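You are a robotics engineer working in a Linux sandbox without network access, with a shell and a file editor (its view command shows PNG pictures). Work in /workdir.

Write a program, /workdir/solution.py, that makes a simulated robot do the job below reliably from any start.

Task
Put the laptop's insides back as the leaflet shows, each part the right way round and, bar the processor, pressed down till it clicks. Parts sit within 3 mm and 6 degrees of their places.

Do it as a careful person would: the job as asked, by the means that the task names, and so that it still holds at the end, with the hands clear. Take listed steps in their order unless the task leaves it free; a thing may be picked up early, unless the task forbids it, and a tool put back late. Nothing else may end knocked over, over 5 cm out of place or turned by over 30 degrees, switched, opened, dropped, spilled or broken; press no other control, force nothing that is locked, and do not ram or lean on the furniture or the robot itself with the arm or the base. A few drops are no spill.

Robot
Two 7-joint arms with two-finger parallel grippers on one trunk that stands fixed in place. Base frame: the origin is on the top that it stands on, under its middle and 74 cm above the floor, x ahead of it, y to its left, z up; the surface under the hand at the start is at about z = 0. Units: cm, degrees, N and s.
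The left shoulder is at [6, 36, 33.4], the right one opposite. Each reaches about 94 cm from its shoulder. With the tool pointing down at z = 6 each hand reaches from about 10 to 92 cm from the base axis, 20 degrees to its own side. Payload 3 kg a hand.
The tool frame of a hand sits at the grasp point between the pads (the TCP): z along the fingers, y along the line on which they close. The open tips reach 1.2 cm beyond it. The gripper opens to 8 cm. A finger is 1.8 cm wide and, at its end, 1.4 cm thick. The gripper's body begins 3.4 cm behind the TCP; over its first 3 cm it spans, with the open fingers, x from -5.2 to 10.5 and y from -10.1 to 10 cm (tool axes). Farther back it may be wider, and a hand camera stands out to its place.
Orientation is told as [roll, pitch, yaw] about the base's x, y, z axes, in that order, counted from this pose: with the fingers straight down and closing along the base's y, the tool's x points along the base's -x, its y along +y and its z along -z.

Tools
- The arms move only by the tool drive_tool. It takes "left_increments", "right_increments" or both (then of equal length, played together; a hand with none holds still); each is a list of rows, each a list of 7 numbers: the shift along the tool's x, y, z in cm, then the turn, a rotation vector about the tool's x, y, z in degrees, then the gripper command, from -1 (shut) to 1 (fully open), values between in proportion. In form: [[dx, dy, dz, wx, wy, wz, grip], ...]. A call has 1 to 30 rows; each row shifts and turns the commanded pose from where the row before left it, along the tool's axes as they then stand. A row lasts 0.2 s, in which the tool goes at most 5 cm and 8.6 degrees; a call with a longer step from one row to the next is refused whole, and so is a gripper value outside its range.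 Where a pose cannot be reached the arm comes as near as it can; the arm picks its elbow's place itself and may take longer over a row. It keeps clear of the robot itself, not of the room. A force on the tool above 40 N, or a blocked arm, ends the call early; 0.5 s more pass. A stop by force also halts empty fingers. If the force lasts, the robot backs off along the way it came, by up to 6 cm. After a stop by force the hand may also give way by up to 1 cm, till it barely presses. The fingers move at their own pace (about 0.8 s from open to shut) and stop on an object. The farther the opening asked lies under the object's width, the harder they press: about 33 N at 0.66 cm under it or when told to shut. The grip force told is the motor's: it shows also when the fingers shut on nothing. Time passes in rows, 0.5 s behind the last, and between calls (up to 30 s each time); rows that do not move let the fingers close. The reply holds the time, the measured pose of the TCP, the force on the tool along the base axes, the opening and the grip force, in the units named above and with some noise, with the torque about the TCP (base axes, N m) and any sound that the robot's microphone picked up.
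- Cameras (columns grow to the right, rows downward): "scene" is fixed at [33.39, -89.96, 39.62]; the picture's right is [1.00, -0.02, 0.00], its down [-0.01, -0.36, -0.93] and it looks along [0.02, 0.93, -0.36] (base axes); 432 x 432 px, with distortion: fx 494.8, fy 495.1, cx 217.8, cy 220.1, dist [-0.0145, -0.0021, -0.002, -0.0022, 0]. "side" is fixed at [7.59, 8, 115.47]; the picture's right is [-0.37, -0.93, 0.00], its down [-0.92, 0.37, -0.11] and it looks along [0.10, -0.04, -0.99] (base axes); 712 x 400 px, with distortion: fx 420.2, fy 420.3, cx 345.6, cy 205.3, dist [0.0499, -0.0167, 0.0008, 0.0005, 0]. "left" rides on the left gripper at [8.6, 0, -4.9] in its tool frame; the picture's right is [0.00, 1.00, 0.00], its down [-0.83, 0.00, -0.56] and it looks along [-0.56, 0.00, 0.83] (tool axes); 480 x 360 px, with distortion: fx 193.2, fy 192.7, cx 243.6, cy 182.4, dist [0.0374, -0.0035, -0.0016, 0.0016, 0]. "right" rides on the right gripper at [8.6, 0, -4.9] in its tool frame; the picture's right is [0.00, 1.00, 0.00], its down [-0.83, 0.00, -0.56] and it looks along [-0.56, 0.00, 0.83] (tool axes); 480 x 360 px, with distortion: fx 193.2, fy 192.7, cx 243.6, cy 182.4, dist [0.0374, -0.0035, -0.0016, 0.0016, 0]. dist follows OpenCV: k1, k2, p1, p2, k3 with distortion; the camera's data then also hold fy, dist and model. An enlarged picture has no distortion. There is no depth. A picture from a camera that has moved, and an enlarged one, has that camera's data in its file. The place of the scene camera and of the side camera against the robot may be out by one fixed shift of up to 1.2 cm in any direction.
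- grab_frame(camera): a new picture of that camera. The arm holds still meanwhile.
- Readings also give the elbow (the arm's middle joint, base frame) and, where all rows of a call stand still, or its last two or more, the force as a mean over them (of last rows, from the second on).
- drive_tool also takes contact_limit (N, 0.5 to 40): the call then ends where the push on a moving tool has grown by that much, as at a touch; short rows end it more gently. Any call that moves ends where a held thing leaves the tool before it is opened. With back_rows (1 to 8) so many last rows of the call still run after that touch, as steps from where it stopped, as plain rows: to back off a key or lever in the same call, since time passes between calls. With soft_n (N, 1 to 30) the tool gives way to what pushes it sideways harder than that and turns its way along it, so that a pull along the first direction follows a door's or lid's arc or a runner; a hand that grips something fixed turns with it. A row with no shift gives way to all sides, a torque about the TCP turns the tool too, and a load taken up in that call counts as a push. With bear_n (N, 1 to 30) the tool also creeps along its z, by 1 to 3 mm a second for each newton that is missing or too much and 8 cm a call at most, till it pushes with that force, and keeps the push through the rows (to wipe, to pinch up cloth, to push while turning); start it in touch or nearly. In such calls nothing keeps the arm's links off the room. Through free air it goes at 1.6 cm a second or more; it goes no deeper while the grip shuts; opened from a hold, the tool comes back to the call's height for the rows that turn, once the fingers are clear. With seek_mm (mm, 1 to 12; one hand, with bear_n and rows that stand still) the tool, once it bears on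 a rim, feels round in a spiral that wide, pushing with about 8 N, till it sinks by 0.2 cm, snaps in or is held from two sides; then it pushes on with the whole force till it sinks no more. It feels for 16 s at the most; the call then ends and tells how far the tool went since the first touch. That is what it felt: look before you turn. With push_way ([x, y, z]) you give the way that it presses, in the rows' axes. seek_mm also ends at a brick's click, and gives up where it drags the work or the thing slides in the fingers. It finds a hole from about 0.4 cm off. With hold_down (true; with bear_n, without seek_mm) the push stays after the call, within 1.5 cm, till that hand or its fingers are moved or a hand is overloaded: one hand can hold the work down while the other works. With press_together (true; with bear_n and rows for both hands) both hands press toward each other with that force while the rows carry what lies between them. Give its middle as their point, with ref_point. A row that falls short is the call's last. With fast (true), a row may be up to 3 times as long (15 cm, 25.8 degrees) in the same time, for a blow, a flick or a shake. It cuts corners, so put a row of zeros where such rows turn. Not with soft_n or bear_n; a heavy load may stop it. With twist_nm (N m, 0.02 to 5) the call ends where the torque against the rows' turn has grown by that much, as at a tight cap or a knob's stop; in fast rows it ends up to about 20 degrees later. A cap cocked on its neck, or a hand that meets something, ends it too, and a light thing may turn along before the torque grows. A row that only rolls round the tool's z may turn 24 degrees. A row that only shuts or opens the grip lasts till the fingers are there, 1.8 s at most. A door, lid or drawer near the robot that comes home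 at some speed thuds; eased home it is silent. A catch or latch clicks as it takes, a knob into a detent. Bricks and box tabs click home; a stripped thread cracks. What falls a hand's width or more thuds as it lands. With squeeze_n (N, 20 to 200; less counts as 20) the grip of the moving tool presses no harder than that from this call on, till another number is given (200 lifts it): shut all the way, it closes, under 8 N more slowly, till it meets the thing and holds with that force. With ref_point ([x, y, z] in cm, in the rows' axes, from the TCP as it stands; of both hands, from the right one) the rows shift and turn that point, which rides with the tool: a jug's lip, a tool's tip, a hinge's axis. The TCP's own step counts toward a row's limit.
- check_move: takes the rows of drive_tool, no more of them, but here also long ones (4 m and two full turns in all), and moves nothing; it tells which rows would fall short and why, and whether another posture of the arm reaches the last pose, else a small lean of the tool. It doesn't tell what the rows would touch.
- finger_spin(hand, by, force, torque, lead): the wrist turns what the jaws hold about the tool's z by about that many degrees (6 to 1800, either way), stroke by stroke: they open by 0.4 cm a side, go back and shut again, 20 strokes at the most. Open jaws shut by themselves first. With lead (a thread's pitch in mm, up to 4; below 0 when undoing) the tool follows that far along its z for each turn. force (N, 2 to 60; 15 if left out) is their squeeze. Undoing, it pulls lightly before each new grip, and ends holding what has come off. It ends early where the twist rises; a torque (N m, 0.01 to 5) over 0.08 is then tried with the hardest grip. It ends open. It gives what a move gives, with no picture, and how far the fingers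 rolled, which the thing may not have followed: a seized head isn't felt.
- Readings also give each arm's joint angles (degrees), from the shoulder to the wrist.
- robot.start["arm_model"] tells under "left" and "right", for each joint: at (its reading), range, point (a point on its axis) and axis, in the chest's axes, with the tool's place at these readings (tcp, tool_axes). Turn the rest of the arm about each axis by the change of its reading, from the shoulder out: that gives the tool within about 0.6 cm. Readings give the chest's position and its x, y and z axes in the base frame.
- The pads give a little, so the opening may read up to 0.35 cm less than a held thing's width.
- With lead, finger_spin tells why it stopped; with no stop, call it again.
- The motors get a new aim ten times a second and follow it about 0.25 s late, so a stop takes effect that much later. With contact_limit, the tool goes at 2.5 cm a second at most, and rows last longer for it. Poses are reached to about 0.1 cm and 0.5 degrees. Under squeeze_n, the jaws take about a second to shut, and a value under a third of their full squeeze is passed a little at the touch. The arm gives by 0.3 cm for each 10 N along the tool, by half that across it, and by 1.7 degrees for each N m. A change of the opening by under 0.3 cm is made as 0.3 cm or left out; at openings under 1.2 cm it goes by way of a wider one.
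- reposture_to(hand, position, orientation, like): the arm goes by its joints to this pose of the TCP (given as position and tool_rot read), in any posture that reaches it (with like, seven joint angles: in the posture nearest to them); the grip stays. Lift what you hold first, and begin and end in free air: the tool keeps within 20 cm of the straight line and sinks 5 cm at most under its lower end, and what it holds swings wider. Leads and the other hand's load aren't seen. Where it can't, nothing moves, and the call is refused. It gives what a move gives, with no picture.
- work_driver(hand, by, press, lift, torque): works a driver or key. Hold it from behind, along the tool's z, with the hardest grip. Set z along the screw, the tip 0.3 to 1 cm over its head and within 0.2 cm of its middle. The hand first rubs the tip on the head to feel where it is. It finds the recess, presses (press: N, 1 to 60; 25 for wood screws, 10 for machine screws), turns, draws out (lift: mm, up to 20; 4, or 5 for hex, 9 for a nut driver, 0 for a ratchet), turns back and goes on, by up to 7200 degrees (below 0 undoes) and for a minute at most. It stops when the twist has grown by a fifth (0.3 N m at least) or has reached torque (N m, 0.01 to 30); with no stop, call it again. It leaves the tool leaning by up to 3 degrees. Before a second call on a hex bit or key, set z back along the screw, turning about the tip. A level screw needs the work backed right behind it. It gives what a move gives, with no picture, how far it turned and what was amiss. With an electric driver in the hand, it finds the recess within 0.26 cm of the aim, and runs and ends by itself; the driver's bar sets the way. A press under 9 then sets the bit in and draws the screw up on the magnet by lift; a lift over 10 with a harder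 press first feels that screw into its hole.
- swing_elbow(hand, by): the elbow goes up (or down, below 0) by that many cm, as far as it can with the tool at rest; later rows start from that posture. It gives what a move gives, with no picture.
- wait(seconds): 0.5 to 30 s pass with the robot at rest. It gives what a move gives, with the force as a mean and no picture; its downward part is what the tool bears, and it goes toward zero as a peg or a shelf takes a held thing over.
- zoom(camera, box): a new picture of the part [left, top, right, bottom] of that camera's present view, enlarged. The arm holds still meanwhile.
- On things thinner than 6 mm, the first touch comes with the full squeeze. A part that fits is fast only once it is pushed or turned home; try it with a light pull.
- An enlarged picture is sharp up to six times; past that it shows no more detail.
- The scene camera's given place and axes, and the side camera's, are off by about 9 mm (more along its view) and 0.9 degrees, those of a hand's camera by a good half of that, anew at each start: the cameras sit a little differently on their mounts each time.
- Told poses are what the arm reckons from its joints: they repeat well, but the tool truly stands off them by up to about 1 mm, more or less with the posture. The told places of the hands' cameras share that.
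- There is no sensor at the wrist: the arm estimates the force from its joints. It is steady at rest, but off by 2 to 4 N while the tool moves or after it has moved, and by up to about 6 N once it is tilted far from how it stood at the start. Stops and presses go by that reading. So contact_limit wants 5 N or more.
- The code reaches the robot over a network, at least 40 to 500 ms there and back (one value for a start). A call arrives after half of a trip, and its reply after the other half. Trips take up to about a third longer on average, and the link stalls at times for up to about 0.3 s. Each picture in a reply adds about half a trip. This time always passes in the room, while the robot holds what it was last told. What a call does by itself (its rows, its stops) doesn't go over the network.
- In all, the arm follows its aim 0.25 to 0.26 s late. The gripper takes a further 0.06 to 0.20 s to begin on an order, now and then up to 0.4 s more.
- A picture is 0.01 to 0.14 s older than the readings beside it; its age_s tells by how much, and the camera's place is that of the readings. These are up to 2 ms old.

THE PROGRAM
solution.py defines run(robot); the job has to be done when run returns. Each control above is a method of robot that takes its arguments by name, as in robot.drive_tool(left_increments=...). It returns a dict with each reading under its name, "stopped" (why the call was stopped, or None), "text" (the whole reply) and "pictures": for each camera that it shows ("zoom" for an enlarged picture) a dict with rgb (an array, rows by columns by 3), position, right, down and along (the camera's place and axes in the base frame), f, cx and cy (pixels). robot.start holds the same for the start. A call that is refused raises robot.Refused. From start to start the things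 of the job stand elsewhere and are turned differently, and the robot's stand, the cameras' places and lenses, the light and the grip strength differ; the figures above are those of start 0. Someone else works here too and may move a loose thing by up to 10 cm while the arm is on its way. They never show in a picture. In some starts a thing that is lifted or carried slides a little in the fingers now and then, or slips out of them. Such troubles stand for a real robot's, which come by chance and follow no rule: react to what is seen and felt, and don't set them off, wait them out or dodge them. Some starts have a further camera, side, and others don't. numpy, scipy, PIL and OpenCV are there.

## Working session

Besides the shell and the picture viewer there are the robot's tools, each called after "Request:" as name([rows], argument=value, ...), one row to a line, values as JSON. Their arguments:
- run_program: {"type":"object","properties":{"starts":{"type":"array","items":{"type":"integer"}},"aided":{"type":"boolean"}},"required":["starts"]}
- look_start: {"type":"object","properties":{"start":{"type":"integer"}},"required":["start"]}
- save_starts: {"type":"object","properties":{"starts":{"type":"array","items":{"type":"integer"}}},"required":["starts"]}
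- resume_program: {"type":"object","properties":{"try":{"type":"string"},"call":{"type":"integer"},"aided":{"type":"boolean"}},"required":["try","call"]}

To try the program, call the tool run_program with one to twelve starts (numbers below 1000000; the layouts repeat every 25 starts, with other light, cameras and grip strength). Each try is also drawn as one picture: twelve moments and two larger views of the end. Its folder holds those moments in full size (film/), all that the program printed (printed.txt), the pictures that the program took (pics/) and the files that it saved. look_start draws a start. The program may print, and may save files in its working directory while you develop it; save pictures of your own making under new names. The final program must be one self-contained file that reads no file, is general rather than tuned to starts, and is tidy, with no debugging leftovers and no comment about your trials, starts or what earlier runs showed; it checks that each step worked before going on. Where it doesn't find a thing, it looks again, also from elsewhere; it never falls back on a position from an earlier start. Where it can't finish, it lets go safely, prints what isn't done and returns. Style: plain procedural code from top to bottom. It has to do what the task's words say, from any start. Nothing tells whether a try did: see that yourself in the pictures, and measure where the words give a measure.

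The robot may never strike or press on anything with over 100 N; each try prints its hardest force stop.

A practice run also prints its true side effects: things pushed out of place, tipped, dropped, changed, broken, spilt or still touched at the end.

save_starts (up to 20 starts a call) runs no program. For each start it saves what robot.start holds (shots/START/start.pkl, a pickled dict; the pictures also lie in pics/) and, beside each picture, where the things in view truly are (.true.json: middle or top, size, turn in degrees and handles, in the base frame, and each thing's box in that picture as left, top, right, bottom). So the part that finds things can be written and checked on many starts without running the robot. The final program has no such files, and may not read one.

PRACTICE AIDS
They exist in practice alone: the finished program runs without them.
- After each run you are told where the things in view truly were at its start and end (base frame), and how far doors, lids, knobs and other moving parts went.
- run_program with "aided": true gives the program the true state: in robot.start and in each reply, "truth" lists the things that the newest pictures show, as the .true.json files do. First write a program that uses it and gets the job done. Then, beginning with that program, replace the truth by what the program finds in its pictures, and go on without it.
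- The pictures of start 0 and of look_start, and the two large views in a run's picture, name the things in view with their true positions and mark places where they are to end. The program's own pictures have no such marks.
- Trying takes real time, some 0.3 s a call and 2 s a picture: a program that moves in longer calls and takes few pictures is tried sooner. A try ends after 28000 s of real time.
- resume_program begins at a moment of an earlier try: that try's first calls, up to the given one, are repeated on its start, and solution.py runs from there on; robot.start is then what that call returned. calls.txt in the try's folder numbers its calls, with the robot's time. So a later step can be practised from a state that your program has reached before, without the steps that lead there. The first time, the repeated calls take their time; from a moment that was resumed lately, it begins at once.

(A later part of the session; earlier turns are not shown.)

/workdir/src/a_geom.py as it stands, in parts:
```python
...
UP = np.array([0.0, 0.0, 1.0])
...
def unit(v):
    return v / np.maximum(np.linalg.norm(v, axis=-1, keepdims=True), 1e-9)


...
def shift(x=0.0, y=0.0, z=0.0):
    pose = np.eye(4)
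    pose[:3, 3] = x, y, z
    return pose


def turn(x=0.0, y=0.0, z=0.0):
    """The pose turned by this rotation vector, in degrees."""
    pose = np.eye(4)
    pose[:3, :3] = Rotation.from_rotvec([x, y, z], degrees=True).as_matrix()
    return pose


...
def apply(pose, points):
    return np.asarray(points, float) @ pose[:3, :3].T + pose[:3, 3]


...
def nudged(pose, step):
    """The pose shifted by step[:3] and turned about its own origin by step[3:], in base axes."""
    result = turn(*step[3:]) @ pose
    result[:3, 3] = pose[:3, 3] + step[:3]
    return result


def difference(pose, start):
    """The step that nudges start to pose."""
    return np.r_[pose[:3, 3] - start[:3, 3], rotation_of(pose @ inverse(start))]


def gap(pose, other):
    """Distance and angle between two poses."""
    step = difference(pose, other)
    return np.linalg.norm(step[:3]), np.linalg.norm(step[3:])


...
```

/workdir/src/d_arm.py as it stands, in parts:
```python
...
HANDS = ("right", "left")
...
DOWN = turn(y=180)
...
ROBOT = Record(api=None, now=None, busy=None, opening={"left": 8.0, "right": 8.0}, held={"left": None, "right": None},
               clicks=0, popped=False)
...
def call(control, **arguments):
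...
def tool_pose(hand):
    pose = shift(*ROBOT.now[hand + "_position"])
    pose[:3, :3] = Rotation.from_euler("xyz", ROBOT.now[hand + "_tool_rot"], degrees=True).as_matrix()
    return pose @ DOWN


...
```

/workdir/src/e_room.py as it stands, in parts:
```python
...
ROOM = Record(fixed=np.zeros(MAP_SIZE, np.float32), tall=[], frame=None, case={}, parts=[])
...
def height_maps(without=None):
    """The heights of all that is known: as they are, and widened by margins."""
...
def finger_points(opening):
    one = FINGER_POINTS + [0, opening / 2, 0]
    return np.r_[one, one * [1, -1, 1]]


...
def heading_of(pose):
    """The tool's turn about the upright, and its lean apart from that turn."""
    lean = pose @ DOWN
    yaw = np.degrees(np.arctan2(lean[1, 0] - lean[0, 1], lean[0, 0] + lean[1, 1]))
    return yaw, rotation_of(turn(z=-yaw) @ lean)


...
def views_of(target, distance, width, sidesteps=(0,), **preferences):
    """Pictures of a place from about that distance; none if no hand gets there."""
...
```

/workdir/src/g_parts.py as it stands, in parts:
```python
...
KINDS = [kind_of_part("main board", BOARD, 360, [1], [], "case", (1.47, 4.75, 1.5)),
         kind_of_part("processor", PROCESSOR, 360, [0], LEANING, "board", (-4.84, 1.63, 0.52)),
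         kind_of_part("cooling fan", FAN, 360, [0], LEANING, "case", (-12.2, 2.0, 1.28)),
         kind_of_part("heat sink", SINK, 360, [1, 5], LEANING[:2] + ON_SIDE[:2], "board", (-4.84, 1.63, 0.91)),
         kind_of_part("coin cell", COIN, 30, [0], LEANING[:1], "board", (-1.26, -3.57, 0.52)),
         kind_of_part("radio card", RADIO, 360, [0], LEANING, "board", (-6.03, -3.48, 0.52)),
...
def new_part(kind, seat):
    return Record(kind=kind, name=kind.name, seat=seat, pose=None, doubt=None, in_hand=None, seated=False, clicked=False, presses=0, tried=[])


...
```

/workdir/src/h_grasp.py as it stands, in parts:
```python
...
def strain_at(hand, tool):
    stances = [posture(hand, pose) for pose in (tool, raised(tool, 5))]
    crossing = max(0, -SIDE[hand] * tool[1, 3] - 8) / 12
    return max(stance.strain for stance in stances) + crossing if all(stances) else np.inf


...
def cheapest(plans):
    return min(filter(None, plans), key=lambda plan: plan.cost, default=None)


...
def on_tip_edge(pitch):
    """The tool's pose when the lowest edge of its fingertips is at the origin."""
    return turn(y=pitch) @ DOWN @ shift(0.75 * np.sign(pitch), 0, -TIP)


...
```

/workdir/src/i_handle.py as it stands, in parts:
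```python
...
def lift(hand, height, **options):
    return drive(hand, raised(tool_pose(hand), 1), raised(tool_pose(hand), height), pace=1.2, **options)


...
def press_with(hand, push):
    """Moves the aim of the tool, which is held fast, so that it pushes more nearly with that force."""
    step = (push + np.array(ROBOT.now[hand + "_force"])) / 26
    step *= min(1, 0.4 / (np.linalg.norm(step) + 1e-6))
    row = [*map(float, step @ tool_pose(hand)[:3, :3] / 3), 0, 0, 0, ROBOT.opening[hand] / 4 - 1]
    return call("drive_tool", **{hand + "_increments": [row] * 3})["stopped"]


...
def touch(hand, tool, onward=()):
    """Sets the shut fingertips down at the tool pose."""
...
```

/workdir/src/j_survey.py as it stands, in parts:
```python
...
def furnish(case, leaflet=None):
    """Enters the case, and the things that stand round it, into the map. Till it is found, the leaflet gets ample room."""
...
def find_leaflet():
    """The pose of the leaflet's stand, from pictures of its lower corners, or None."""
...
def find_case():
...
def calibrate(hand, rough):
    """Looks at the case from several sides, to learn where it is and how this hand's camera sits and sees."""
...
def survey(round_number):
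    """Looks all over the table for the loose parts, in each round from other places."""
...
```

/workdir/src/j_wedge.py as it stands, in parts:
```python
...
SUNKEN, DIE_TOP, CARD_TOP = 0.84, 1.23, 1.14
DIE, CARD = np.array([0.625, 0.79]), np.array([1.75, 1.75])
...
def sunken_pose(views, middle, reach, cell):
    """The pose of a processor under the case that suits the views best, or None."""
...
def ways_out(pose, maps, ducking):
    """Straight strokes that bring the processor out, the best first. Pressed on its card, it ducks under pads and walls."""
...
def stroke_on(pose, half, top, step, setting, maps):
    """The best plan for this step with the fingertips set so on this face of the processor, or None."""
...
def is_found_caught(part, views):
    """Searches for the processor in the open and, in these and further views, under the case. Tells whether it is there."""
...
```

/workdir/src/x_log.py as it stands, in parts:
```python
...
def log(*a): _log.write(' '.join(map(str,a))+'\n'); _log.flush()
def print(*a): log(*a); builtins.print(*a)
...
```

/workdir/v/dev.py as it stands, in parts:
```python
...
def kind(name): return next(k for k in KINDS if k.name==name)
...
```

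```bash
cd /workdir && cat > v/strokes.py <<'E'
import re,sys,numpy as np
def nums(s): return [float(x) for x in re.findall(r'-?\d+\.?\d*',s)]
for run in sys.argv[1:]:
    L=open('/workdir/runs/%s/log.txt'%run).read().splitlines(); last=None; cur=None; print('==',run)
    for i,l in enumerate(L):
        if l.startswith('  stroke '):
            m=re.match(r'  stroke \[(\d+) (\d+)s\] (\w+) step \[(.*?)\] tip \[(.*?)\] yaw (\S+) pitch (\S+)',l); cur=dict(n=m[1],t=int(m[2]),h=m[3],step=np.array(nums(m[4])),tip=nums(m[5]),yaw=m[6],pitch=m[7],stop=0,F=[])
        elif cur and 'STOPPED' in l: cur['stop']=1
        elif cur and l.startswith('     ['): cur['F']=[(nums(a),nums(b)) for a,b in re.findall(r'\[(.*?)\]\[(.*?)\]',l)]
        elif cur and l.startswith('   stroked'): v=nums(l); cur['dt']=v[1]-cur['t']; cur['went']=np.hypot(v[2],v[3])/0.8
        elif l.startswith('  sunken') and 'None' not in l:
            v=nums(l); p=np.array(v[3:5])
            if cur and 'dt' in cur:
                u=cur['step']/np.linalg.norm(cur['step']); F=np.array([f for _,f in cur['F'][2:]] or [[0,0,0]]); z=[a[2] for a,_ in cur['F']]
                print('%4s %s (%5.1f %5.1f) dir %4.0f len %.1f yaw %4s p %3s z %.2f | %3ds fing %.2f cpu %.2f (%3.0f%%) %.3f mm/s F %2.0f %2.0f %s'%(cur['n'],cur['h'][0],*last,np.degrees(np.arctan2(u[1],u[0])),np.linalg.norm(cur['step']),cur['yaw'],cur['pitch'],cur['tip'][2],cur['dt'],cur['went'],(p-last)@u,100*(p-last)@u/max(cur['went'],.01),10*(p-last)@u/max(cur['dt']-14,1),-np.median(F[:,:2]@u),np.median(F[:,2]),'STOP'*cur['stop']))
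            last=p; cur=None
E
python3 v/strokes.py 033_start203 033_start219 033_start220 033_start205 033_start215 | cut -c1-125
```

```text
== 033_start203
 128 l ( -5.5   5.0) dir   75 len 3.0 yaw   -0 p   8 z 1.33 |  19s fing 0.15 cpu 0.08 ( 49%) 0.151 mm/s F  3 17 STOP
 148 l ( -5.5   5.1) dir   75 len 3.0 yaw  -45 p   8 z 1.33 |  80s fing 0.71 cpu 0.31 ( 44%) 0.047 mm/s F 20 26 STOP
 180 l ( -5.4   5.4) dir   75 len 2.0 yaw  -45 p   8 z 1.33 | 199s fing 1.95 cpu 0.68 ( 35%) 0.037 mm/s F 19 26 
 240 l ( -5.2   6.0) dir   75 len 2.0 yaw  -45 p   8 z 1.33 | 146s fing 1.75 cpu 0.38 ( 22%) 0.029 mm/s F 19 26 
 288 l ( -5.1   6.4) dir   75 len 2.0 yaw  -45 p   8 z 1.33 | 109s fing 1.83 cpu 0.49 ( 27%) 0.052 mm/s F 18 27 STOP
 326 l ( -5.0   6.9) dir   75 len 3.0 yaw -135 p  -8 z 1.33 | 218s fing 2.17 cpu 0.54 ( 25%) 0.027 mm/s F 17 26 
 388 l ( -4.8   7.4) dir   75 len 3.0 yaw   -0 p   8 z 1.33 | 156s fing 1.72 cpu 0.55 ( 32%) 0.039 mm/s F 19 26 
 438 l ( -4.7   7.9) dir   75 len 2.0 yaw   -0 p   8 z 1.33 | 115s fing 1.23 cpu 0.25 ( 21%) 0.025 mm/s F 16 26 
 480 l ( -4.6   8.2) dir   75 len 2.0 yaw   -0 p   8 z 1.33 | 121s fing 1.55 cpu 0.58 ( 37%) 0.054 mm/s F 19 26 STOP
 520 l ( -4.4   8.7) dir   75 len 1.3 yaw   -0 p   8 z 1.33 | 126s fing 1.10 cpu 0.31 ( 28%) 0.027 mm/s F 19 26 
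 564 l ( -4.4   9.0) dir   75 len 1.3 yaw   -0 p   8 z 1.33 | 125s fing 1.18 cpu 0.25 ( 21%) 0.023 mm/s F 19 26 
 608 l ( -4.3   9.3) dir   75 len 0.8 yaw   -0 p   8 z 1.33 |  64s fing 0.97 cpu 0.22 ( 23%) 0.044 mm/s F  8 24 
 640 l ( -4.2   9.5) dir   90 len 0.8 yaw   -0 p   8 z 1.33 |  86s fing 0.84 cpu 0.43 ( 51%) 0.060 mm/s F 18 25 
 676 l ( -4.2   9.9) dir   90 len 0.5 yaw   -0 p  -8 z 1.24 |  54s fing 0.56 cpu 0.34 ( 60%) 0.085 mm/s F  8 22 
 706 l ( -4.2  10.2) dir   90 len 0.5 yaw   -0 p  -8 z 1.24 |  55s fing 0.49 cpu 0.40 ( 82%) 0.098 mm/s F  8 23 
 736 l ( -4.2  10.7) dir   90 len 0.5 yaw   -0 p  -8 z 1.24 |  53s fing 0.57 cpu 0.35 ( 61%) 0.090 mm/s F  8 23 
 766 l ( -4.2  11.0) dir   90 len 0.5 yaw   -0 p  -8 z 1.24 |  65s fing 0.55 cpu 0.44 ( 80%) 0.086 mm/s F 10 25 
 798 l ( -4.1  11.4) dir   90 len 0.5 yaw   -0 p  -8 z 1.24 |  54s fing 0.52 cpu 0.53 (101%) 0.133 mm/s F  9 23 
 828 l ( -4.1  12.0) dir  105 len 0.5 yaw   -0 p  -8 z 1.24 |  47s fing 0.58 cpu 0.65 (111%) 0.196 mm/s F 16 26 STOP
 853 l ( -4.2  12.6) dir   90 len 0.5 yaw   -0 p  -8 z 1.24 |  30s fing 1.02 cpu 0.62 ( 60%) 0.388 mm/s F  3 24 
== 033_start219
 126 r (  4.9   3.9) dir   90 len 4.5 yaw   45 p   8 z 1.33 |  38s fing 0.21 cpu 0.16 ( 75%) 0.067 mm/s F 15 26 STOP
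 150 r (  4.9   4.0) dir   90 len 4.5 yaw   45 p   8 z 1.33 | 397s fing 3.05 cpu 1.44 ( 47%) 0.038 mm/s F 21 27 
 248 r (  4.9   5.5) dir   90 len 4.5 yaw   45 p   8 z 1.33 |  27s fing 0.31 cpu 0.10 ( 32%) 0.077 mm/s F 11 27 STOP
 270 r (  4.9   5.6) dir   90 len 4.5 yaw    0 p   8 z 1.33 | 170s fing 2.48 cpu 0.93 ( 38%) 0.060 mm/s F 21 27 STOP
 320 r (  4.9   6.5) dir   90 len 3.0 yaw   90 p  -8 z 1.33 |  80s fing 0.87 cpu 0.40 ( 46%) 0.061 mm/s F 20 26 STOP
 353 r (  5.0   6.9) dir   90 len 3.0 yaw    0 p   8 z 1.33 |  78s fing 1.17 cpu 0.39 ( 33%) 0.061 mm/s F 18 25 STOP
 385 r (  5.0   7.3) dir   90 len 2.0 yaw   90 p  -8 z 1.33 | 165s fing 1.98 cpu 0.67 ( 34%) 0.044 mm/s F 20 28 
 437 r (  5.0   8.0) dir   90 len 2.0 yaw    0 p   8 z 1.33 |  99s fing 1.71 cpu 0.52 ( 30%) 0.061 mm/s F 19 27 STOP
 473 r (  5.0   8.5) dir   90 len 1.3 yaw    0 p   8 z 1.33 |  50s fing 0.79 cpu 0.23 ( 29%) 0.064 mm/s F 14 26 STOP
 500 r (  5.0   8.7) dir   90 len 1.3 yaw    0 p   8 z 1.33 | 113s fing 1.49 cpu 0.54 ( 36%) 0.055 mm/s F 19 26 
 542 r (  5.0   9.3) dir   90 len 0.8 yaw    0 p   8 z 1.33 |  86s fing 0.85 cpu 0.38 ( 45%) 0.053 mm/s F 20 26 
 578 r (  5.0   9.7) dir   90 len 0.5 yaw    0 p  -8 z 1.24 |  44s fing 0.69 cpu 0.26 ( 38%) 0.087 mm/s F  2 23 
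 606 r (  5.0   9.9) dir   90 len 0.5 yaw    0 p  -8 z 1.24 |  63s fing 0.56 cpu 0.44 ( 78%) 0.090 mm/s F 10 24 
 638 r (  5.0  10.3) dir   90 len 0.5 yaw    0 p  -8 z 1.24 |  54s fing 0.52 cpu 0.32 ( 61%) 0.080 mm/s F  8 23 
 668 r (  5.0  10.7) dir   90 len 0.5 yaw    0 p  -8 z 1.24 |  44s fing 0.65 cpu 0.22 ( 34%) 0.073 mm/s F  3 22 
 696 r (  5.0  10.9) dir   90 len 0.5 yaw    0 p  -8 z 1.24 |  54s fing 0.50 cpu 0.35 ( 70%) 0.087 mm/s F  7 24 
 726 r (  5.0  11.2) dir   90 len 0.5 yaw    0 p  -8 z 1.24 |  54s fing 0.52 cpu 0.42 ( 80%) 0.105 mm/s F  9 23 
 756 r (  5.0  11.7) dir   90 len 0.5 yaw    0 p  -8 z 1.24 |  44s fing 0.49 cpu 0.40 ( 82%) 0.133 mm/s F  4 22 
 784 r (  5.0  12.1) dir   90 len 0.5 yaw    0 p  -8 z 1.24 |  51s fing 0.56 cpu 0.49 ( 87%) 0.132 mm/s F  9 23 
 814 r (  5.0  12.6) dir   90 len 0.5 yaw    0 p  -8 z 1.24 |  27s fing 0.21 cpu 0.62 (292%) 0.477 mm/s F 12 26 STOP
 836 r (  5.2  13.2) dir   90 len 0.5 yaw    0 p  -8 z 1.24 |  23s fing 0.55 cpu 0.44 ( 80%) 0.489 mm/s F  1 21 
== 033_start220
 128 l (  1.1  -2.2) dir  135 len 1.3 yaw  -45 p   8 z 1.33 | 170s fing 1.44 cpu 0.59 ( 41%) 0.038 mm/s F 19 26 
 182 l (  0.6  -1.8) dir  120 len 4.5 yaw  -45 p   8 z 1.33 | 260s fing 2.35 cpu 0.72 ( 30%) 0.029 mm/s F 19 25 
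 254 l (  0.3  -1.1) dir  120 len 4.5 yaw  -45 p   8 z 1.33 | 339s fing 3.06 cpu 1.46 ( 48%) 0.045 mm/s F 21 26 
 342 l ( -0.4   0.1) dir   90 len 3.0 yaw  -90 p   8 z 1.33 | 349s fing 2.97 cpu 2.08 ( 70%) 0.062 mm/s F 21 27 
 432 l ( -0.4   2.2) dir  105 len 4.5 yaw   -0 p  -8 z 1.33 | 388s fing 3.02 cpu 1.34 ( 44%) 0.036 mm/s F 20 25 
 530 l ( -0.9   3.5) dir   90 len 4.5 yaw   -0 p  -8 z 1.33 | 378s fing 3.05 cpu 1.64 ( 54%) 0.045 mm/s F 20 25 
 626 l ( -0.9   5.1) dir   75 len 4.5 yaw  -45 p   8 z 1.33 | 220s fing 2.27 cpu 0.80 ( 35%) 0.039 mm/s F 20 26 
 690 l ( -0.6   5.9) dir   75 len 3.0 yaw  -45 p   8 z 1.33 | 304s fing 3.03 cpu 1.68 ( 56%) 0.058 mm/s F 21 26 STOP
== 033_start205
 128 l ( 13.4  -1.9) dir -134 len 0.8 yaw   -0 p  38 z 1.69 | 134s fing 0.78 cpu 0.35 ( 45%) 0.029 mm/s F 21 25 
 174 l ( 13.2  -2.2) dir -180 len 2.0 yaw   -0 p  22 z 1.51 | 538s fing 1.98 cpu 1.28 ( 65%) 0.024 mm/s F 22 26 
 298 l ( 11.9  -2.2) dir  165 len 2.0 yaw  -90 p  22 z 1.51 | 159s fing 1.50 cpu 0.38 ( 25%) 0.026 mm/s F 18 25 
 348 l ( 11.6  -2.1) dir  165 len 1.3 yaw -135 p   8 z 1.33 | 228s fing 1.27 cpu 0.71 ( 56%) 0.033 mm/s F 21 27 
 412 l ( 10.9  -1.9) dir -180 len 2.0 yaw  -90 p   8 z 1.33 | 176s fing 2.14 cpu 0.86 ( 40%) 0.053 mm/s F 20 24 
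 466 l ( 10.0  -1.9) dir -180 len 2.0 yaw  -45 p   8 z 1.33 | 278s fing 2.00 cpu 1.20 ( 60%) 0.045 mm/s F 22 25 
 540 l (  8.8  -1.8) dir  165 len 1.3 yaw  -45 p   8 z 1.33 | 166s fing 1.28 cpu 0.67 ( 53%) 0.044 mm/s F 21 25 
 592 l (  8.2  -1.6) dir  150 len 1.3 yaw  -45 p   8 z 1.33 | 147s fing 1.36 cpu 0.61 ( 45%) 0.046 mm/s F 19 25 
 640 l (  7.7  -1.3) dir  120 len 4.5 yaw   -0 p   8 z 1.33 | 784s fing 4.49 cpu 3.62 ( 81%) 0.047 mm/s F 21 26 
== 033_start215
 129 r (  8.6  -1.9) dir  165 len 1.3 yaw   45 p   8 z 1.33 | 103s fing 1.37 cpu 0.48 ( 35%) 0.054 mm/s F 20 26 
 171 r (  8.2  -1.7) dir  150 len 1.3 yaw   45 p   8 z 1.33 | 157s fing 1.27 cpu 0.86 ( 68%) 0.060 mm/s F 21 26 
 223 r (  7.4  -1.3) dir  120 len 4.5 yaw   45 p  -8 z 1.33 | 171s fing 2.26 cpu 0.97 ( 43%) 0.062 mm/s F 20 27 STOP
 275 r (  7.0  -0.4) dir  105 len 4.5 yaw   45 p  -8 z 1.33 |  15s fing 0.15 cpu -0.01 ( -6%) -0.087 mm/s F  6 26 STOP
 295 r (  6.9  -0.4) dir  105 len 4.5 yaw   45 p   8 z 1.33 |  83s fing 0.87 cpu 0.38 ( 44%) 0.055 mm/s F 19 27 STOP
 329 r (  6.8  -0.1) dir   90 len 4.5 yaw   45 p   8 z 1.33 | 331s fing 2.71 cpu 1.37 ( 50%) 0.043 mm/s F 21 26 
 416 r (  6.9   1.3) dir   90 len 4.5 yaw   45 p   8 z 1.33 | 390s fing 2.73 cpu 1.38 ( 51%) 0.037 mm/s F 21 24 
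 516 r (  6.9   2.7) dir   90 len 4.5 yaw   45 p  -8 z 1.33 | 458s fing 3.73 cpu 2.38 ( 64%) 0.054 mm/s F 21 26 
 629 r (  6.9   5.1) dir   90 len 4.5 yaw   45 p   8 z 1.33 | 322s fing 2.20 cpu 0.96 ( 44%) 0.031 mm/s F 20 26 
 715 r (  6.9   6.0) dir   90 len 3.0 yaw   45 p   8 z 1.33 | 332s fing 2.48 cpu 1.39 ( 56%) 0.044 mm/s F 20 25 
 803 r (  6.9   7.4) dir   90 len 2.0 yaw   -0 p   8 z 1.33 | 127s fing 1.36 cpu 0.33 ( 24%) 0.029 mm/s F 17 24 
 849 r (  6.9   7.8) dir   90 len 2.0 yaw   -0 p   8 z 1.33 |  86s fing 1.41 cpu 0.43 ( 30%) 0.060 mm/s F 18 28 STOP
 884 r (  6.9   8.2) dir  105 len 2.0 yaw   -0 p   8 z 1.33 |  64s fing 1.10 cpu 0.31 ( 28%) 0.062 mm/s F 21 28 STOP
```

```bash
cd /workdir && grep -A4 "^  stroke \[\(128\|148\|196\|326\|452\) " runs/033_start201/log.txt | cut -c1-420; grep -A4 "^  stroke \[\(126\|182\|236\) " runs/033_start209/log.txt | cut -c1-420;  grep -A3 "^  stroke " runs/033_start220/log.txt | cut -c1-420 | head -20
```

```text
  stroke [128 192s] left step [0.65 1.13] tip [2.12 1.93 1.33] yaw -45 pitch -8 cost 1.0
   touch [128 192s] left [38.2  -2.99  2.56] yaw -45 tilt 8
   touched [132 200s] [ 0.05 -0.05  0.03] [1.2, -1.9, 0.8]
     STOPPED [138 208s] drive_tool stopped in row 1 (left hand): the force on the tool passed its limit at 40 N (the readings are from after the stop); the commanded pose is now the mea
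     [2.06 1.86 2.57][-1 -1 10] [2.06 1.86 2.56][-3 -1 20] [2.06 1.86 2.56][-1 -2 25] [2.07 1.88 2.56][ -6 -11  28] [2.13 2.04 2.56][ -7 -12  27] [2.13 2.09 2.59][2 2 3]
--
  stroke [148 217s] left step [0.4  0.69] tip [1.49 2.31 1.33] yaw -0 pitch -8 cost 1.1
   touch [148 217s] left [38.53 -2.48  2.56] yaw -0 tilt 8
   touched [152 226s] [ 0.04 -0.07  0.03] [0.0, -1.3, 1.6]
     STOPPED [162 256s] drive_tool stopped in row 3 (left hand): the force on the tool passed its limit at 40 N (the readings are from after the stop); the commanded pose is now the mea
     [1.56 2.19 2.56][-2 -2 11] [1.57 2.2  2.56][-5 -2 21] [1.56 2.2  2.56][ 0 -2 24] [1.57 2.21 2.55][-6 -8 27] [1.61 2.3  2.56][-10 -16  30] [1.74 2.5  2.55][ -8 -15  26] [1.89 2.74 2.57][ -8 -12  24] [2.06 3.07 2.58][3 1 1]
--
  stroke [196 317s] left step [1.41 1.42] tip [1.17 2.2  1.33] yaw -135 pitch 8 cost 1.3
   touch [196 317s] left [38.47 -2.29  2.56] yaw -135 tilt 8
   touched [200 326s] [-0.01 -0.06  0.04] [1.7, 1.3, 2.1]
     STOPPED [212 367s] drive_tool stopped in row 3 (left hand): the force on the tool passed its limit at 40 N (the readings are from after the stop); the commanded pose is now the mea
     [1.36 2.07 2.58][-3 -1 12] [1.36 2.07 2.58][-4  0 20] [1.36 2.07 2.57][-4 -2 27] [1.37 2.08 2.57][-11  -9  30] [1.5  2.3  2.56][ -9 -12  24] [1.58 2.39 2.56][-15 -15  30] [1.75 2.53 2.57][-14 -14  28] [1.91 2.65 2.56][-14 -14  26] [2.21 2.93 2.62][3 2 1]
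--
  stroke [326 548s] left step [0.13 0.48] tip [1.35 2.21 1.33] yaw -90 pitch 8 cost 1.2
   touch [326 548s] left [38.6  -2.51  2.56] yaw -90 tilt 8
   touched [330 556s] [-0.    0.01  0.04] [-0.2, -0.1, 0.0]
     [1.51 2.21 2.58][-4 -3 10] [1.5  2.22 2.57][-5 -4 21] [1.5  2.22 2.57][ 1 -1 21] [1.5  2.23 2.57][-4 -9 26] [1.52 2.25 2.57][-10 -19  30] [1.53 2.32 2.57][ -4 -19  26] [1.56 2.51 2.59][ -3 -17  22] [1.65 2.73 2.57][ -6 -18  28] [1.68 2.83 2.56][-1 -8 23] [1.68 2.82 2.56][ 2  1 18] [1.68 2.82 2.56][ 1  1 12] [1.68 2.81 2.57][3 3 7] [1.68 2.76 2.59][1 2 2]
   stroked [347 599s] [0.13 0.5 ]
--
  stroke [452 782s] left step [0.92 0.92] tip [3.01 1.79 1.33] yaw 45 pitch 8 cost 1.3
   touch [452 782s] left [38.3  -3.88  2.56] yaw 45 tilt 8
   touched [456 792s] [0.   0.04 0.05] [-0.1, -0.4, 1.2]
     [2.86 1.91 2.58][-2 -3 11] [2.86 1.91 2.57][-2 -3 24] [2.92 1.96 2.57][-14 -16  31] [3.16 2.19 2.58][-12 -14  28] [3.66 2.72 2.58][-14 -13  32] [3.8  2.87 2.57][-14 -17  30] [3.81 2.87 2.57][ 2  2 14] [3.8  2.88 2.57][4 2 5]
   stroked [479 864s] [0.77 0.78]
  stroke [126 175s] right step [-0.53  1.93] tip [-6.86  4.58  1.33] yaw 45 pitch 8 cost 1.2
   touch [126 175s] right [41.12 10.9   2.56] yaw 45 tilt 8
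   touched [130 182s] [-0.01 -0.06  0.01] [0.6, -0.8, 1.9]
     STOPPED [148 252s] drive_tool stopped in row 3 (right hand): the force on the tool passed its limit at 40 N (the readings are from after the stop); the commanded pose is now the me
     [-6.92  4.7   2.55][ 5 -2 11] [-6.93  4.71  2.54][ 5 -2 18] [-6.93  4.71  2.54][ 4 -2 24] [-6.93  4.71  2.54][  7 -10  28] [-6.94  4.78  2.54][  5 -16  27] [-6.99  4.91  2.53][  5 -16  25] [-7.05  5.19  2.54][  4 -15  24] [-7.15  5.49  2.54][  5 -18  25] [-7.22  5.79  2.54][  4 -16  27] [-7.29  6.14  2.54][  6 -17  28] [-7.3   6.15  2.55][  7 -19  27] [-7.29  6.27  2.53][0 1 2]
--
  stroke [182 306s] right step [-0.53  1.93] tip [-6.96  4.92  1.33] yaw 45 pitch 8 cost 1.2
   touch [182 306s] right [41.45 11.    2.56] yaw 45 tilt 8
   touched [186 314s] [ 0.06 -0.01 -0.02] [0.3, 0.4, 2.1]
     [-7.07  5.11  2.52][ 4 -2 12] [-7.08  5.12  2.51][  5 -10  28] [-7.29  5.71  2.55][  6 -17  28] [-7.35  5.94  2.53][  5 -19  26] [-7.5   6.43  2.53][  5 -18  28] [-7.52  6.57  2.54][  6 -23  28] [-7.53  6.6   2.54][  3 -20  24] [-7.5   6.62  2.51][-4 -4 18] [-7.42  6.55  2.54][0 0 4]
   stroked [227 484s] [-0.34  1.24]
--
  stroke [236 490s] right step [-0.53  1.93] tip [-7.05  5.3   1.33] yaw 45 pitch 8 cost 1.2
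   touch [236 490s] right [41.84 11.09  2.56] yaw 45 tilt 8
   touched [240 498s] [0.1  0.09 0.01] [1.3, -0.2, 1.5]
     STOPPED [272 640s] drive_tool stopped in row 3 (right hand): the force on the tool passed its limit at 41 N (the readings are from after the stop); the commanded pose is now the me
     [-7.27  5.51  2.55][ 2 -2 10] [-7.28  5.51  2.54][ 4 -3 25] [-7.29  5.57  2.55][  6 -19  29] [-7.36  5.81  2.54][  4 -17  23] [-7.49  6.3   2.54][  7 -19  30] [-7.56  6.67  2.52][  5 -19  29] [-7.58  6.72  2.52][  6 -21  27] [-7.61  6.81  2.51][  8 -21  28] [-7.63  6.89  2.51][  8 -21  28] [-7.66  7.04  2.55][ 1 -1  1]
  stroke [128 155s] left step [-0.92  0.92] tip [ 0.63 -2.82  1.33] yaw -45 pitch 8 cost 1.5
   touch [128 155s] left [ 33.7  -16.74   2.56] yaw -45 tilt 8
   touched [132 162s] [ 0.01 -0.    0.03] [-1.8, -0.4, 1.9]
     [ 0.76 -2.69  2.57][-4 -4 12] [ 0.74 -2.7   2.55][ 4 -5 24] [ 0.59 -2.53  2.56][ 11 -14  23] [ 0.54 -2.47  2.54][ 15 -15  26] [ 0.4  -2.38  2.54][ 15 -15  26] [ 0.   -2.05  2.55][ 14 -13  26] [-0.1  -1.95  2.54][ 14 -17  27] [-0.3  -1.73  2.54][ 4 -2 21] [-0.33 -1.82  2.57][ 0 -1  6]
--
  stroke [182 331s] left step [-2.26  3.89] tip [ 0.41 -2.71  1.33] yaw -45 pitch 8 cost 2.1
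   touch [182 331s] left [ 33.82 -16.52   2.56] yaw -45 tilt 8
   touched [186 338s] [ 0.02 -0.03  0.03] [-1.7, 1.0, 3.4]
     [ 0.56 -2.57  2.57][-4 -2 12] [ 0.54 -2.56  2.56][  6 -15  27] [ 0.37 -2.31  2.53][  9 -20  27] [ 0.07 -1.92  2.52][  4 -20  29] [-0.28 -1.41  2.55][  9 -15  24] [-0.48 -1.06  2.53][  4 -20  29] [-0.7  -0.65  2.55][  7 -16  24] [-0.72 -0.6   2.55][  8 -19  25] [-0.73 -0.61  2.55][4 2 6]
--
  stroke [254 596s] left step [-2.26  3.89] tip [ 0.07 -2.08  1.33] yaw -45 pitch 8 cost 2.1
   touch [254 596s] left [ 34.45 -16.18   2.56] yaw -45 tilt 8
   touched [258 603s] [ 0.   -0.01  0.02] [-1.5, 1.3, 2.5]
     [ 0.2  -1.95  2.55][-5 -4 12] [ 0.17 -1.94  2.54][  9 -18  26] [-0.26 -1.32  2.54][  8 -20  27] [-0.56 -0.76  2.55][ 10 -16  23] [-0.74 -0.45  2.55][  9 -19  26] [-0.92 -0.14  2.52][  9 -19  26] [-1.3   0.48  2.51][  9 -19  26] [-1.42  0.61  2.55][  7 -23  29] [-1.43  0.61  2.55][1 1 8]
--
  stroke [342 941s] left step [-0.  3.] tip [-1.17 -0.29  1.33] yaw -90 pitch 8 cost 1.7
   touch [342 941s] left [ 36.12 -14.99   2.56] yaw -90 tilt 8
   touched [346 948s] [-0.03 -0.02  0.01] [-3.8, 1.5, 3.8]
     [-0.98 -0.31  2.54][-4 -4 12] [-0.99 -0.28  2.53][ -1 -19  26] [-1.02  0.17  2.55][ -3 -22  27] [-1.03  0.58  2.56][  1 -20  25] [-1.01  1.1   2.54][ -2 -20  26] [-1.02  1.54  2.55][ -4 -22  29] [-1.03  1.98  2.53][ -1 -21  27] [-1.04  2.43  2.52][ -4 -23  29] [-1.07  2.64  2.56][ 4  0 14]
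--
```

```bash
cd /workdir && cat v/build
cat > src/x_wedge.py <<'E'
import inspect as _i
_src=open(__file__).read() if False else None
PITCH=[(8,-8)]
def plan_exp(part):
    maps, pose, settings = height_maps(part), part.pose, []
    for yaw in heading_of(ROOM.frame @ DOWN)[0] + np.arange(0, 360, 45):
        for pitch in PITCH[0]:
            lean = turn(z=yaw) @ on_tip_edge(pitch)
            tips = apply(lean, finger_points(0))
            for hand in HANDS:
                tool = shift(*pose[:2, 3], DIE_TOP) @ lean
                cost = strain_at(hand, tool) + 2 * (hand != ROBOT.busy) + gap(tool, tool_pose(hand))[1] / 200
                settings.append(Record(hand=hand, lean=lean, tips=tips[tips[:, 2] < 0.9][::2], cost=cost, edge=np.linspace(-1.3, 1.3, 14)[:, None] * lean[:3, 1]))
    settings = sorted((setting for setting in settings if setting.cost < 6), key=lambda setting: setting.cost)
    for step in ways_out(pose, maps, False):
        plan = cheapest(stroke_on(pose, DIE, DIE_TOP, unit(step), setting, maps) for setting in settings)
        if plan: return plan
def push(hand,force,gain):
    step = (force + np.array(ROBOT.now[hand + "_force"])) * gain
    step *= min(1, 0.4 / (np.linalg.norm(step) + 1e-6))
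    row = [*map(float, step @ tool_pose(hand)[:3, :3] / 2), 0, 0, 0, ROBOT.opening[hand] / 4 - 1]
    return call("drive_tool", **{hand + "_increments": [row] * 2})["stopped"],step
def fine(part):
    place = part.pose[:3, 3] + 0.8 * UP
    views = views_of(place, 15, 11, leaning=28) + views_of(place, 16, 12, (-0.4, 0.4), leaning=4)
    p=sunken_pose(views, place, (3.5,3.5), 0.03)
    if p is not None: part.pose=p
def run(robot):
  try:
    ROBOT.api, ROBOT.now = robot, robot.start
    ROOM.parts = [new_part(kind, seat) for kind in KINDS for seat in kind.seats]
    rough = find_case(); furnish(rough)
    views = calibrate("right", rough); views += calibrate("left", ROOM.case["right"])
    furnish(nudged(ROOM.case["left"], difference(ROOM.case["right"], ROOM.case["left"]) / 2), find_leaflet())
    survey(0); part=ROOM.parts[1]; is_found_caught(part,views); fine(part); rec=[]
    for side,down,pitch in [(21,26,8),(18,30,8),(18,30,0),(15,31,8),(21,27,0),(18,30,22),(15,20,8),(19,29,3),(20,29,8),(15,20,0)]:
        PITCH[0]=(pitch,-pitch) if pitch else (0,)
        plan=plan_exp(part)
        if not plan: log('no plan'); continue
        hand,way=plan.hand,unit(plan.step); B=np.c_[way,np.cross(UP,way),UP]; p0=part.pose.copy()
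        touch(hand,plan.tool,[shift(*plan.step)@plan.tool]); start=tool_pose(hand)[:3,3]; t0=ROBOT.now['time_s']; T=[]; cmd=np.zeros(3)
        for i in range(40):
            f=-down*UP+(side*way if i>2 else 0)
            st,step=push(hand,f,1/35 if i<3 else 1/60 if i<7 else 1/110); cmd+=step
            if st: break
            if i>5: call('wait',seconds=1.5)
            T.append(np.r_[ROBOT.now['time_s']-t0,(tool_pose(hand)[:3,3]-start)@B,-np.array(ROBOT.now[hand+'_force'])@B,cmd@B])
            if T[-1][1]>0.9 or T[-1][0]>55: break
        for force in (26, 20, 12, 4, 0):
            if np.linalg.norm(ROBOT.now[hand + "_force"]) > max(force, 5): press_with(hand, -force * UP)
        lift(hand,4); part.pose=shift(*way*0.3)@part.pose; fine(part); T=np.array(T); d=difference(part.pose,p0)[:3]@B
        ang=abs(np.degrees(np.arcsin(abs(plan.tool[:3,1]@way))))
        rec.append((side,down,pitch,ang,T,d,st)); pickle.dump(rec,open('exp.pkl','wb'))
        log('EXP',side,down,pitch,'edge %.0f'%ang,hand,'t %.0f fing %.2f cpu %.2f'%(T[-1,0],T[-1,1],d[0]),'F',T[7:,4:7].mean(0),'sd',T[7:,4:7].std(0),'STOP' if st else '')
  except Exception: log(traceback.format_exc())
E
```

```text
#!/bin/bash
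# v/build [experiment]  -> solution.py
cd /workdir
python3 - "$@" <<'P'
import sys,glob
fs=sorted(glob.glob('src/[a-w]_*.py'))+['src/x_%s.py'%a for a in sys.argv[1:]]
open('solution.py','w').write('\n\n'.join(open(f).read() for f in fs))
P
python3 -c "import ast;ast.parse(open('solution.py').read())"
```

```bash
cd /workdir && sed -i '1,2d' src/x_wedge.py && v/build log wedge
```

```text
(no output)
```

Request:
run_program(starts=[201,209,203,215,219,220], aided=true)

```text
start 201: the program ran to its end; ended at 1018 s after 645 calls; force stops 0; side effects: none; picture: runs/034_start201/film.png
truly, at the start (base frame, cm): processor middle [37.9, -2.5, 1.1], turned 0.0 degrees; main board middle [33.4, 46.8, 1.0], turned -178.0 degrees; cooling fan middle [19.5, 30.6, 0.7], turned -35.0 degrees; hard drive middle [34.5, 31.7, 0.6], turned -69.0 degrees; flat battery middle [53.6, -29.0, 1.0], turned 21.0 degrees; speaker middle [38.9, -22.5, 1.4], turned -90.0 degrees; speaker middle [40.9, -29.3, 0.8], turned -90.0 degrees; lid hinge middle [23.0, -17.3, 1.2], turned 7.0 degrees; lid hinge middle [19.5, -44.6, 0.6], turned -171.0 degrees; power jack middle [46.7, 17.4, 0.9], turned 85.0 degrees; port board middle [31.4, -36.5, 1.3], turned -90.0 degrees; memory stick middle [24.6, -25.0, 1.0], turned -90.0 degrees; memory stick middle [24.6, -36.0, 1.0], turned -88.0 degrees; radio card middle [37.7, -33.6, 1.0], turned -104.0 degrees; coin cell middle [35.4, -40.5, 0.4], turned -88.0 degrees; heat sink middle [15.0, 7.4, 0.9], turned -133.0 degrees
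truly, at the end (base frame, cm): processor middle [40.4, -4.3, 1.1], turned 1.0 degrees; main board middle [33.4, 46.8, 1.0], turned -178.0 degrees; cooling fan middle [19.5, 30.6, 0.7], turned -35.0 degrees; hard drive middle [34.5, 31.7, 0.6], turned -69.0 degrees; flat battery middle [53.6, -29.0, 1.0], turned 21.0 degrees; speaker middle [38.9, -22.5, 1.4], turned -90.0 degrees; speaker middle [40.9, -29.3, 0.8], turned -90.0 degrees; lid hinge middle [23.0, -17.3, 1.2], turned 7.0 degrees; lid hinge middle [19.5, -44.6, 0.6], turned -171.0 degrees; power jack middle [46.7, 17.4, 0.9], turned 85.0 degrees; port board middle [31.4, -36.5, 1.3], turned -90.0 degrees; memory stick middle [24.6, -25.0, 1.0], turned -90.0 degrees; memory stick middle [24.6, -36.0, 1.0], turned -88.0 degrees; radio card middle [37.7, -33.6, 1.0], turned -104.0 degrees; coin cell middle [35.4, -40.5, 0.4], turned -88.0 degrees; heat sink middle [15.0, 7.4, 0.9], turned -133.0 degrees

start 209: the program ran to its end; ended at 996 s after 663 calls; force stops 0; side effects: none; picture: runs/034_start209/film.png
truly, at the start (base frame, cm): processor middle [41.8, 11.4, 1.1], turned -125.0 degrees; main board middle [45.9, 33.5, 1.7], turned -90.0 degrees; cooling fan middle [21.8, 34.6, 1.1], turned 158.0 degrees; hard drive middle [44.1, 52.3, 0.4], turned -131.0 degrees; flat battery middle [51.2, -36.1, 0.7], turned -118.0 degrees; speaker middle [40.0, -18.9, 1.1], turned -90.0 degrees; speaker middle [38.9, -22.7, 1.4], turned -90.0 degrees; lid hinge middle [41.0, -46.2, 0.6], turned -173.0 degrees; lid hinge middle [34.5, -15.0, 0.8], turned -92.0 degrees; power jack middle [31.1, 51.0, 0.6], turned -22.0 degrees; port board middle [36.2, -30.1, 1.0], turned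 -75.0 degrees; memory stick middle [24.6, -20.0, 1.0], turned -90.0 degrees; memory stick middle [24.6, -30.2, 1.0], turned -90.0 degrees; radio card middle [31.4, -25.0, 1.0], turned -90.0 degrees; coin cell middle [27.7, -37.1, 0.4], turned -108.0 degrees; heat sink middle [26.4, 14.0, 1.3], turned -11.0 degrees
truly, at the end (base frame, cm): processor middle [44.8, 12.2, 1.1], turned -126.0 degrees; main board middle [45.9, 33.5, 1.7], turned -90.0 degrees; cooling fan middle [21.8, 34.6, 1.1], turned 158.0 degrees; hard drive middle [44.1, 52.3, 0.4], turned -131.0 degrees; flat battery middle [51.2, -36.1, 0.7], turned -118.0 degrees; speaker middle [40.0, -18.9, 1.1], turned -90.0 degrees; speaker middle [38.9, -22.7, 1.4], turned -90.0 degrees; lid hinge middle [41.0, -46.2, 0.6], turned -173.0 degrees; lid hinge middle [34.5, -15.0, 0.8], turned -92.0 degrees; power jack middle [31.1, 51.0, 0.6], turned -22.0 degrees; port board middle [36.2, -30.1, 1.0], turned -75.0 degrees; memory stick middle [24.6, -20.0, 1.0], turned -90.0 degrees; memory stick middle [24.6, -30.2, 1.0], turned -90.0 degrees; radio card middle [31.4, -25.0, 1.0], turned -90.0 degrees; coin cell middle [27.7, -37.1, 0.4], turned -108.0 degrees; heat sink middle [26.4, 14.0, 1.3], turned -11.0 degrees

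start 203: the program ran to its end; ended at 998 s after 665 calls; force stops 0; side effects: none; picture: runs/034_start203/film.png
truly, at the start (base frame, cm): processor middle [41.5, -10.5, 1.1], turned 5.0 degrees; main board middle [50.6, 16.9, 1.7], turned 14.0 degrees; cooling fan middle [17.0, -20.4, 0.6], turned 120.0 degrees; hard drive middle [20.4, -6.9, 0.9], turned -59.0 degrees; flat battery middle [51.0, -51.1, 1.0], turned -88.0 degrees; speaker middle [38.9, -37.5, 1.4], turned -90.0 degrees; speaker middle [39.7, -42.6, 1.4], turned -86.0 degrees; lid hinge middle [43.8, -49.8, 1.2], turned 166.0 degrees; lid hinge middle [17.6, -50.1, 0.6], turned -137.0 degrees; power jack middle [17.1, 16.2, 0.6], turned -128.0 degrees; port board middle [30.6, -51.5, 1.3], turned -89.0 degrees; memory stick middle [24.6, -40.0, 1.0], turned -90.0 degrees; memory stick middle [24.6, -50.2, 1.0], turned -90.0 degrees; radio card middle [38.1, -49.0, 1.0], turned -106.0 degrees; coin cell middle [31.6, -56.1, 0.9], turned -84.0 degrees; heat sink middle [16.2, 5.9, 0.9], turned -54.0 degrees
truly, at the end (base frame, cm): processor middle [44.2, -11.4, 1.1], turned 6.0 degrees; main board middle [50.6, 16.9, 1.7], turned 14.0 degrees; cooling fan middle [17.0, -20.4, 0.6], turned 120.0 degrees; hard drive middle [20.4, -6.9, 0.9], turned -59.0 degrees; flat battery middle [51.0, -51.1, 1.0], turned -88.0 degrees; speaker middle [38.9, -37.5, 1.4], turned -90.0 degrees; speaker middle [39.7, -42.6, 1.4], turned -86.0 degrees; lid hinge middle [43.8, -49.8, 1.2], turned 166.0 degrees; lid hinge middle [17.6, -50.1, 0.6], turned -137.0 degrees; power jack middle [17.1, 16.2, 0.6], turned -128.0 degrees; port board middle [30.6, -51.5, 1.3], turned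 -89.0 degrees; memory stick middle [24.6, -40.0, 1.0], turned -90.0 degrees; memory stick middle [24.6, -50.2, 1.0], turned -90.0 degrees; radio card middle [38.1, -49.0, 1.0], turned -106.0 degrees; coin cell middle [31.6, -56.1, 0.9], turned -84.0 degrees; heat sink middle [16.2, 5.9, 0.9], turned -54.0 degrees

start 215: the program ran to its end; ended at 927 s after 717 calls; force stops 0; side effects: none; picture: runs/034_start215/film.png
truly, at the start (base frame, cm): processor middle [34.5, -4.7, 1.1], turned -131.0 degrees; main board middle [45.5, 40.5, 1.7], turned -56.0 degrees; cooling fan middle [22.4, 28.0, 1.2], turned -71.0 degrees; hard drive middle [20.2, 13.2, 0.4], turned -98.0 degrees; flat battery middle [53.0, -32.3, 0.9], turned -149.0 degrees; speaker middle [38.9, -17.5, 1.4], turned -90.0 degrees; speaker middle [40.2, -20.9, 0.8], turned -92.0 degrees; lid hinge middle [50.9, -22.1, 0.8], turned -87.0 degrees; lid hinge middle [9.3, -20.6, 0.6], turned 16.0 degrees; power jack middle [30.8, 39.8, 0.8], turned -77.0 degrees; port board middle [38.1, -28.0, 1.2], turned -116.0 degrees; memory stick middle [24.6, -20.0, 1.0], turned -90.0 degrees; memory stick middle [24.6, -30.2, 1.0], turned -90.0 degrees; radio card middle [31.4, -25.0, 1.0], turned -90.0 degrees; coin cell middle [32.8, -35.6, 0.4], turned -82.0 degrees; heat sink middle [24.0, 40.7, 1.3], turned -67.0 degrees
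truly, at the end (base frame, cm): processor middle [36.3, -3.0, 1.1], turned -132.0 degrees; main board middle [45.5, 40.5, 1.7], turned -56.0 degrees; cooling fan middle [22.4, 28.0, 1.2], turned -71.0 degrees; hard drive middle [20.2, 13.2, 0.4], turned -98.0 degrees; flat battery middle [53.0, -32.3, 0.9], turned -149.0 degrees; speaker middle [38.9, -17.5, 1.4], turned -90.0 degrees; speaker middle [40.2, -20.9, 0.8], turned -92.0 degrees; lid hinge middle [50.9, -22.1, 0.8], turned -87.0 degrees; lid hinge middle [9.3, -20.6, 0.6], turned 16.0 degrees; power jack middle [30.8, 39.8, 0.8], turned -77.0 degrees; port board middle [38.1, -28.0, 1.2], turned -116.0 degrees; memory stick middle [24.6, -20.0, 1.0], turned -90.0 degrees; memory stick middle [24.6, -30.2, 1.0], turned -90.0 degrees; radio card middle [31.4, -25.0, 1.0], turned -90.0 degrees; coin cell middle [32.8, -35.6, 0.4], turned -82.0 degrees; heat sink middle [24.0, 40.7, 1.3], turned -67.0 degrees

start 219: the program ran to its end; ended at 991 s after 679 calls; force stops 0; side effects: none; picture: runs/034_start219/film.png
truly, at the start (base frame, cm): processor middle [40.3, -0.9, 1.1], turned 61.0 degrees; main board middle [21.9, 22.7, 2.0], turned -107.0 degrees; cooling fan middle [19.5, 4.7, 0.6], turned -34.0 degrees; hard drive middle [44.3, 27.0, 1.2], turned -23.0 degrees; flat battery middle [12.5, -13.1, 0.5], turned 110.0 degrees; speaker middle [38.9, -17.5, 1.4], turned -90.0 degrees; speaker middle [38.4, -20.9, 1.0], turned -96.0 degrees; lid hinge middle [36.1, -43.3, 0.6], turned 116.0 degrees; lid hinge middle [45.7, -33.1, 0.8], turned 47.0 degrees; power jack middle [20.9, 49.3, 0.6], turned -10.0 degrees; port board middle [38.7, -27.0, 1.0], turned -72.0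 degrees; memory stick middle [24.6, -20.0, 1.0], turned -90.0 degrees; memory stick middle [24.6, -30.2, 1.0], turned -90.0 degrees; radio card middle [31.4, -25.0, 1.0], turned -90.0 degrees; coin cell middle [35.2, -36.5, 0.4], turned -103.0 degrees; heat sink middle [35.1, 31.6, 1.4], turned -90.0 degrees
truly, at the end (base frame, cm): processor middle [43.1, -0.9, 1.1], turned 61.0 degrees; main board middle [21.9, 22.7, 2.0], turned -107.0 degrees; cooling fan middle [19.5, 4.7, 0.6], turned -34.0 degrees; hard drive middle [44.3, 27.0, 1.2], turned -23.0 degrees; flat battery middle [12.5, -13.1, 0.5], turned 110.0 degrees; speaker middle [38.9, -17.5, 1.4], turned -90.0 degrees; speaker middle [38.4, -20.9, 1.0], turned -96.0 degrees; lid hinge middle [36.1, -43.3, 0.6], turned 116.0 degrees; lid hinge middle [45.7, -33.1, 0.8], turned 47.0 degrees; power jack middle [20.9, 49.3, 0.6], turned -10.0 degrees; port board middle [38.7, -27.0, 1.0], turned -72.0 degrees; memory stick middle [24.6, -20.0, 1.0], turned -90.0 degrees; memory stick middle [24.6, -30.2, 1.0], turned -90.0 degrees; radio card middle [31.4, -25.0, 1.0], turned -90.0 degrees; coin cell middle [35.2, -36.5, 0.4], turned -103.0 degrees; heat sink middle [35.1, 31.6, 1.4], turned -90.0 degrees

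start 220: the program ran to its end; ended at 959 s after 703 calls; force stops 0; side effects: none; picture: runs/034_start220/film.png
truly, at the start (base frame, cm): processor middle [34.1, -17.0, 1.1], turned -78.0 degrees; main board middle [45.9, 13.5, 1.7], turned -90.0 degrees; cooling fan middle [34.3, 32.8, 0.6], turned -64.0 degrees; hard drive middle [22.4, 27.8, 0.6], turned -10.0 degrees; flat battery middle [56.1, -46.5, 0.6], turned -58.0 degrees; speaker middle [37.8, -37.6, 1.4], turned -90.0 degrees; speaker middle [40.8, -41.1, 0.8], turned -89.0 degrees; lid hinge middle [11.2, -54.9, 0.6], turned 11.0 degrees; lid hinge middle [27.8, -46.4, 0.8], turned 55.0 degrees; power jack middle [50.0, -2.6, 0.6], turned 32.0 degrees; port board middle [31.4, -51.5, 1.3], turned -90.0 degrees; memory stick middle [24.6, -40.0, 1.0], turned -90.0 degrees; memory stick middle [24.6, -50.2, 1.0], turned -90.0 degrees; radio card middle [33.1, -44.9, 0.8], turned -85.0 degrees; coin cell middle [42.9, -55.3, 0.4], turned -114.0 degrees; heat sink middle [21.7, -3.0, 1.5], turned 26.0 degrees
truly, at the end (base frame, cm): processor middle [35.1, -16.1, 1.1], turned -78.0 degrees; main board middle [45.9, 13.5, 1.7], turned -90.0 degrees; cooling fan middle [34.3, 32.8, 0.6], turned -64.0 degrees; hard drive middle [22.4, 27.8, 0.6], turned -10.0 degrees; flat battery middle [56.1, -46.5, 0.6], turned -58.0 degrees; speaker middle [37.8, -37.6, 1.4], turned -90.0 degrees; speaker middle [40.8, -41.1, 0.8], turned -89.0 degrees; lid hinge middle [11.2, -54.9, 0.6], turned 11.0 degrees; lid hinge middle [27.8, -46.4, 0.8], turned 55.0 degrees; power jack middle [50.0, -2.6, 0.6], turned 32.0 degrees; port board middle [31.4, -51.5, 1.3], turned -90.0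 degrees; memory stick middle [24.6, -40.0, 1.0], turned -90.0 degrees; memory stick middle [24.6, -50.2, 1.0], turned -90.0 degrees; radio card middle [33.1, -44.9, 0.8], turned -85.0 degrees; coin cell middle [42.9, -55.3, 0.4], turned -114.0 degrees; heat sink middle [21.7, -3.0, 1.5], turned 26.0 degrees
```

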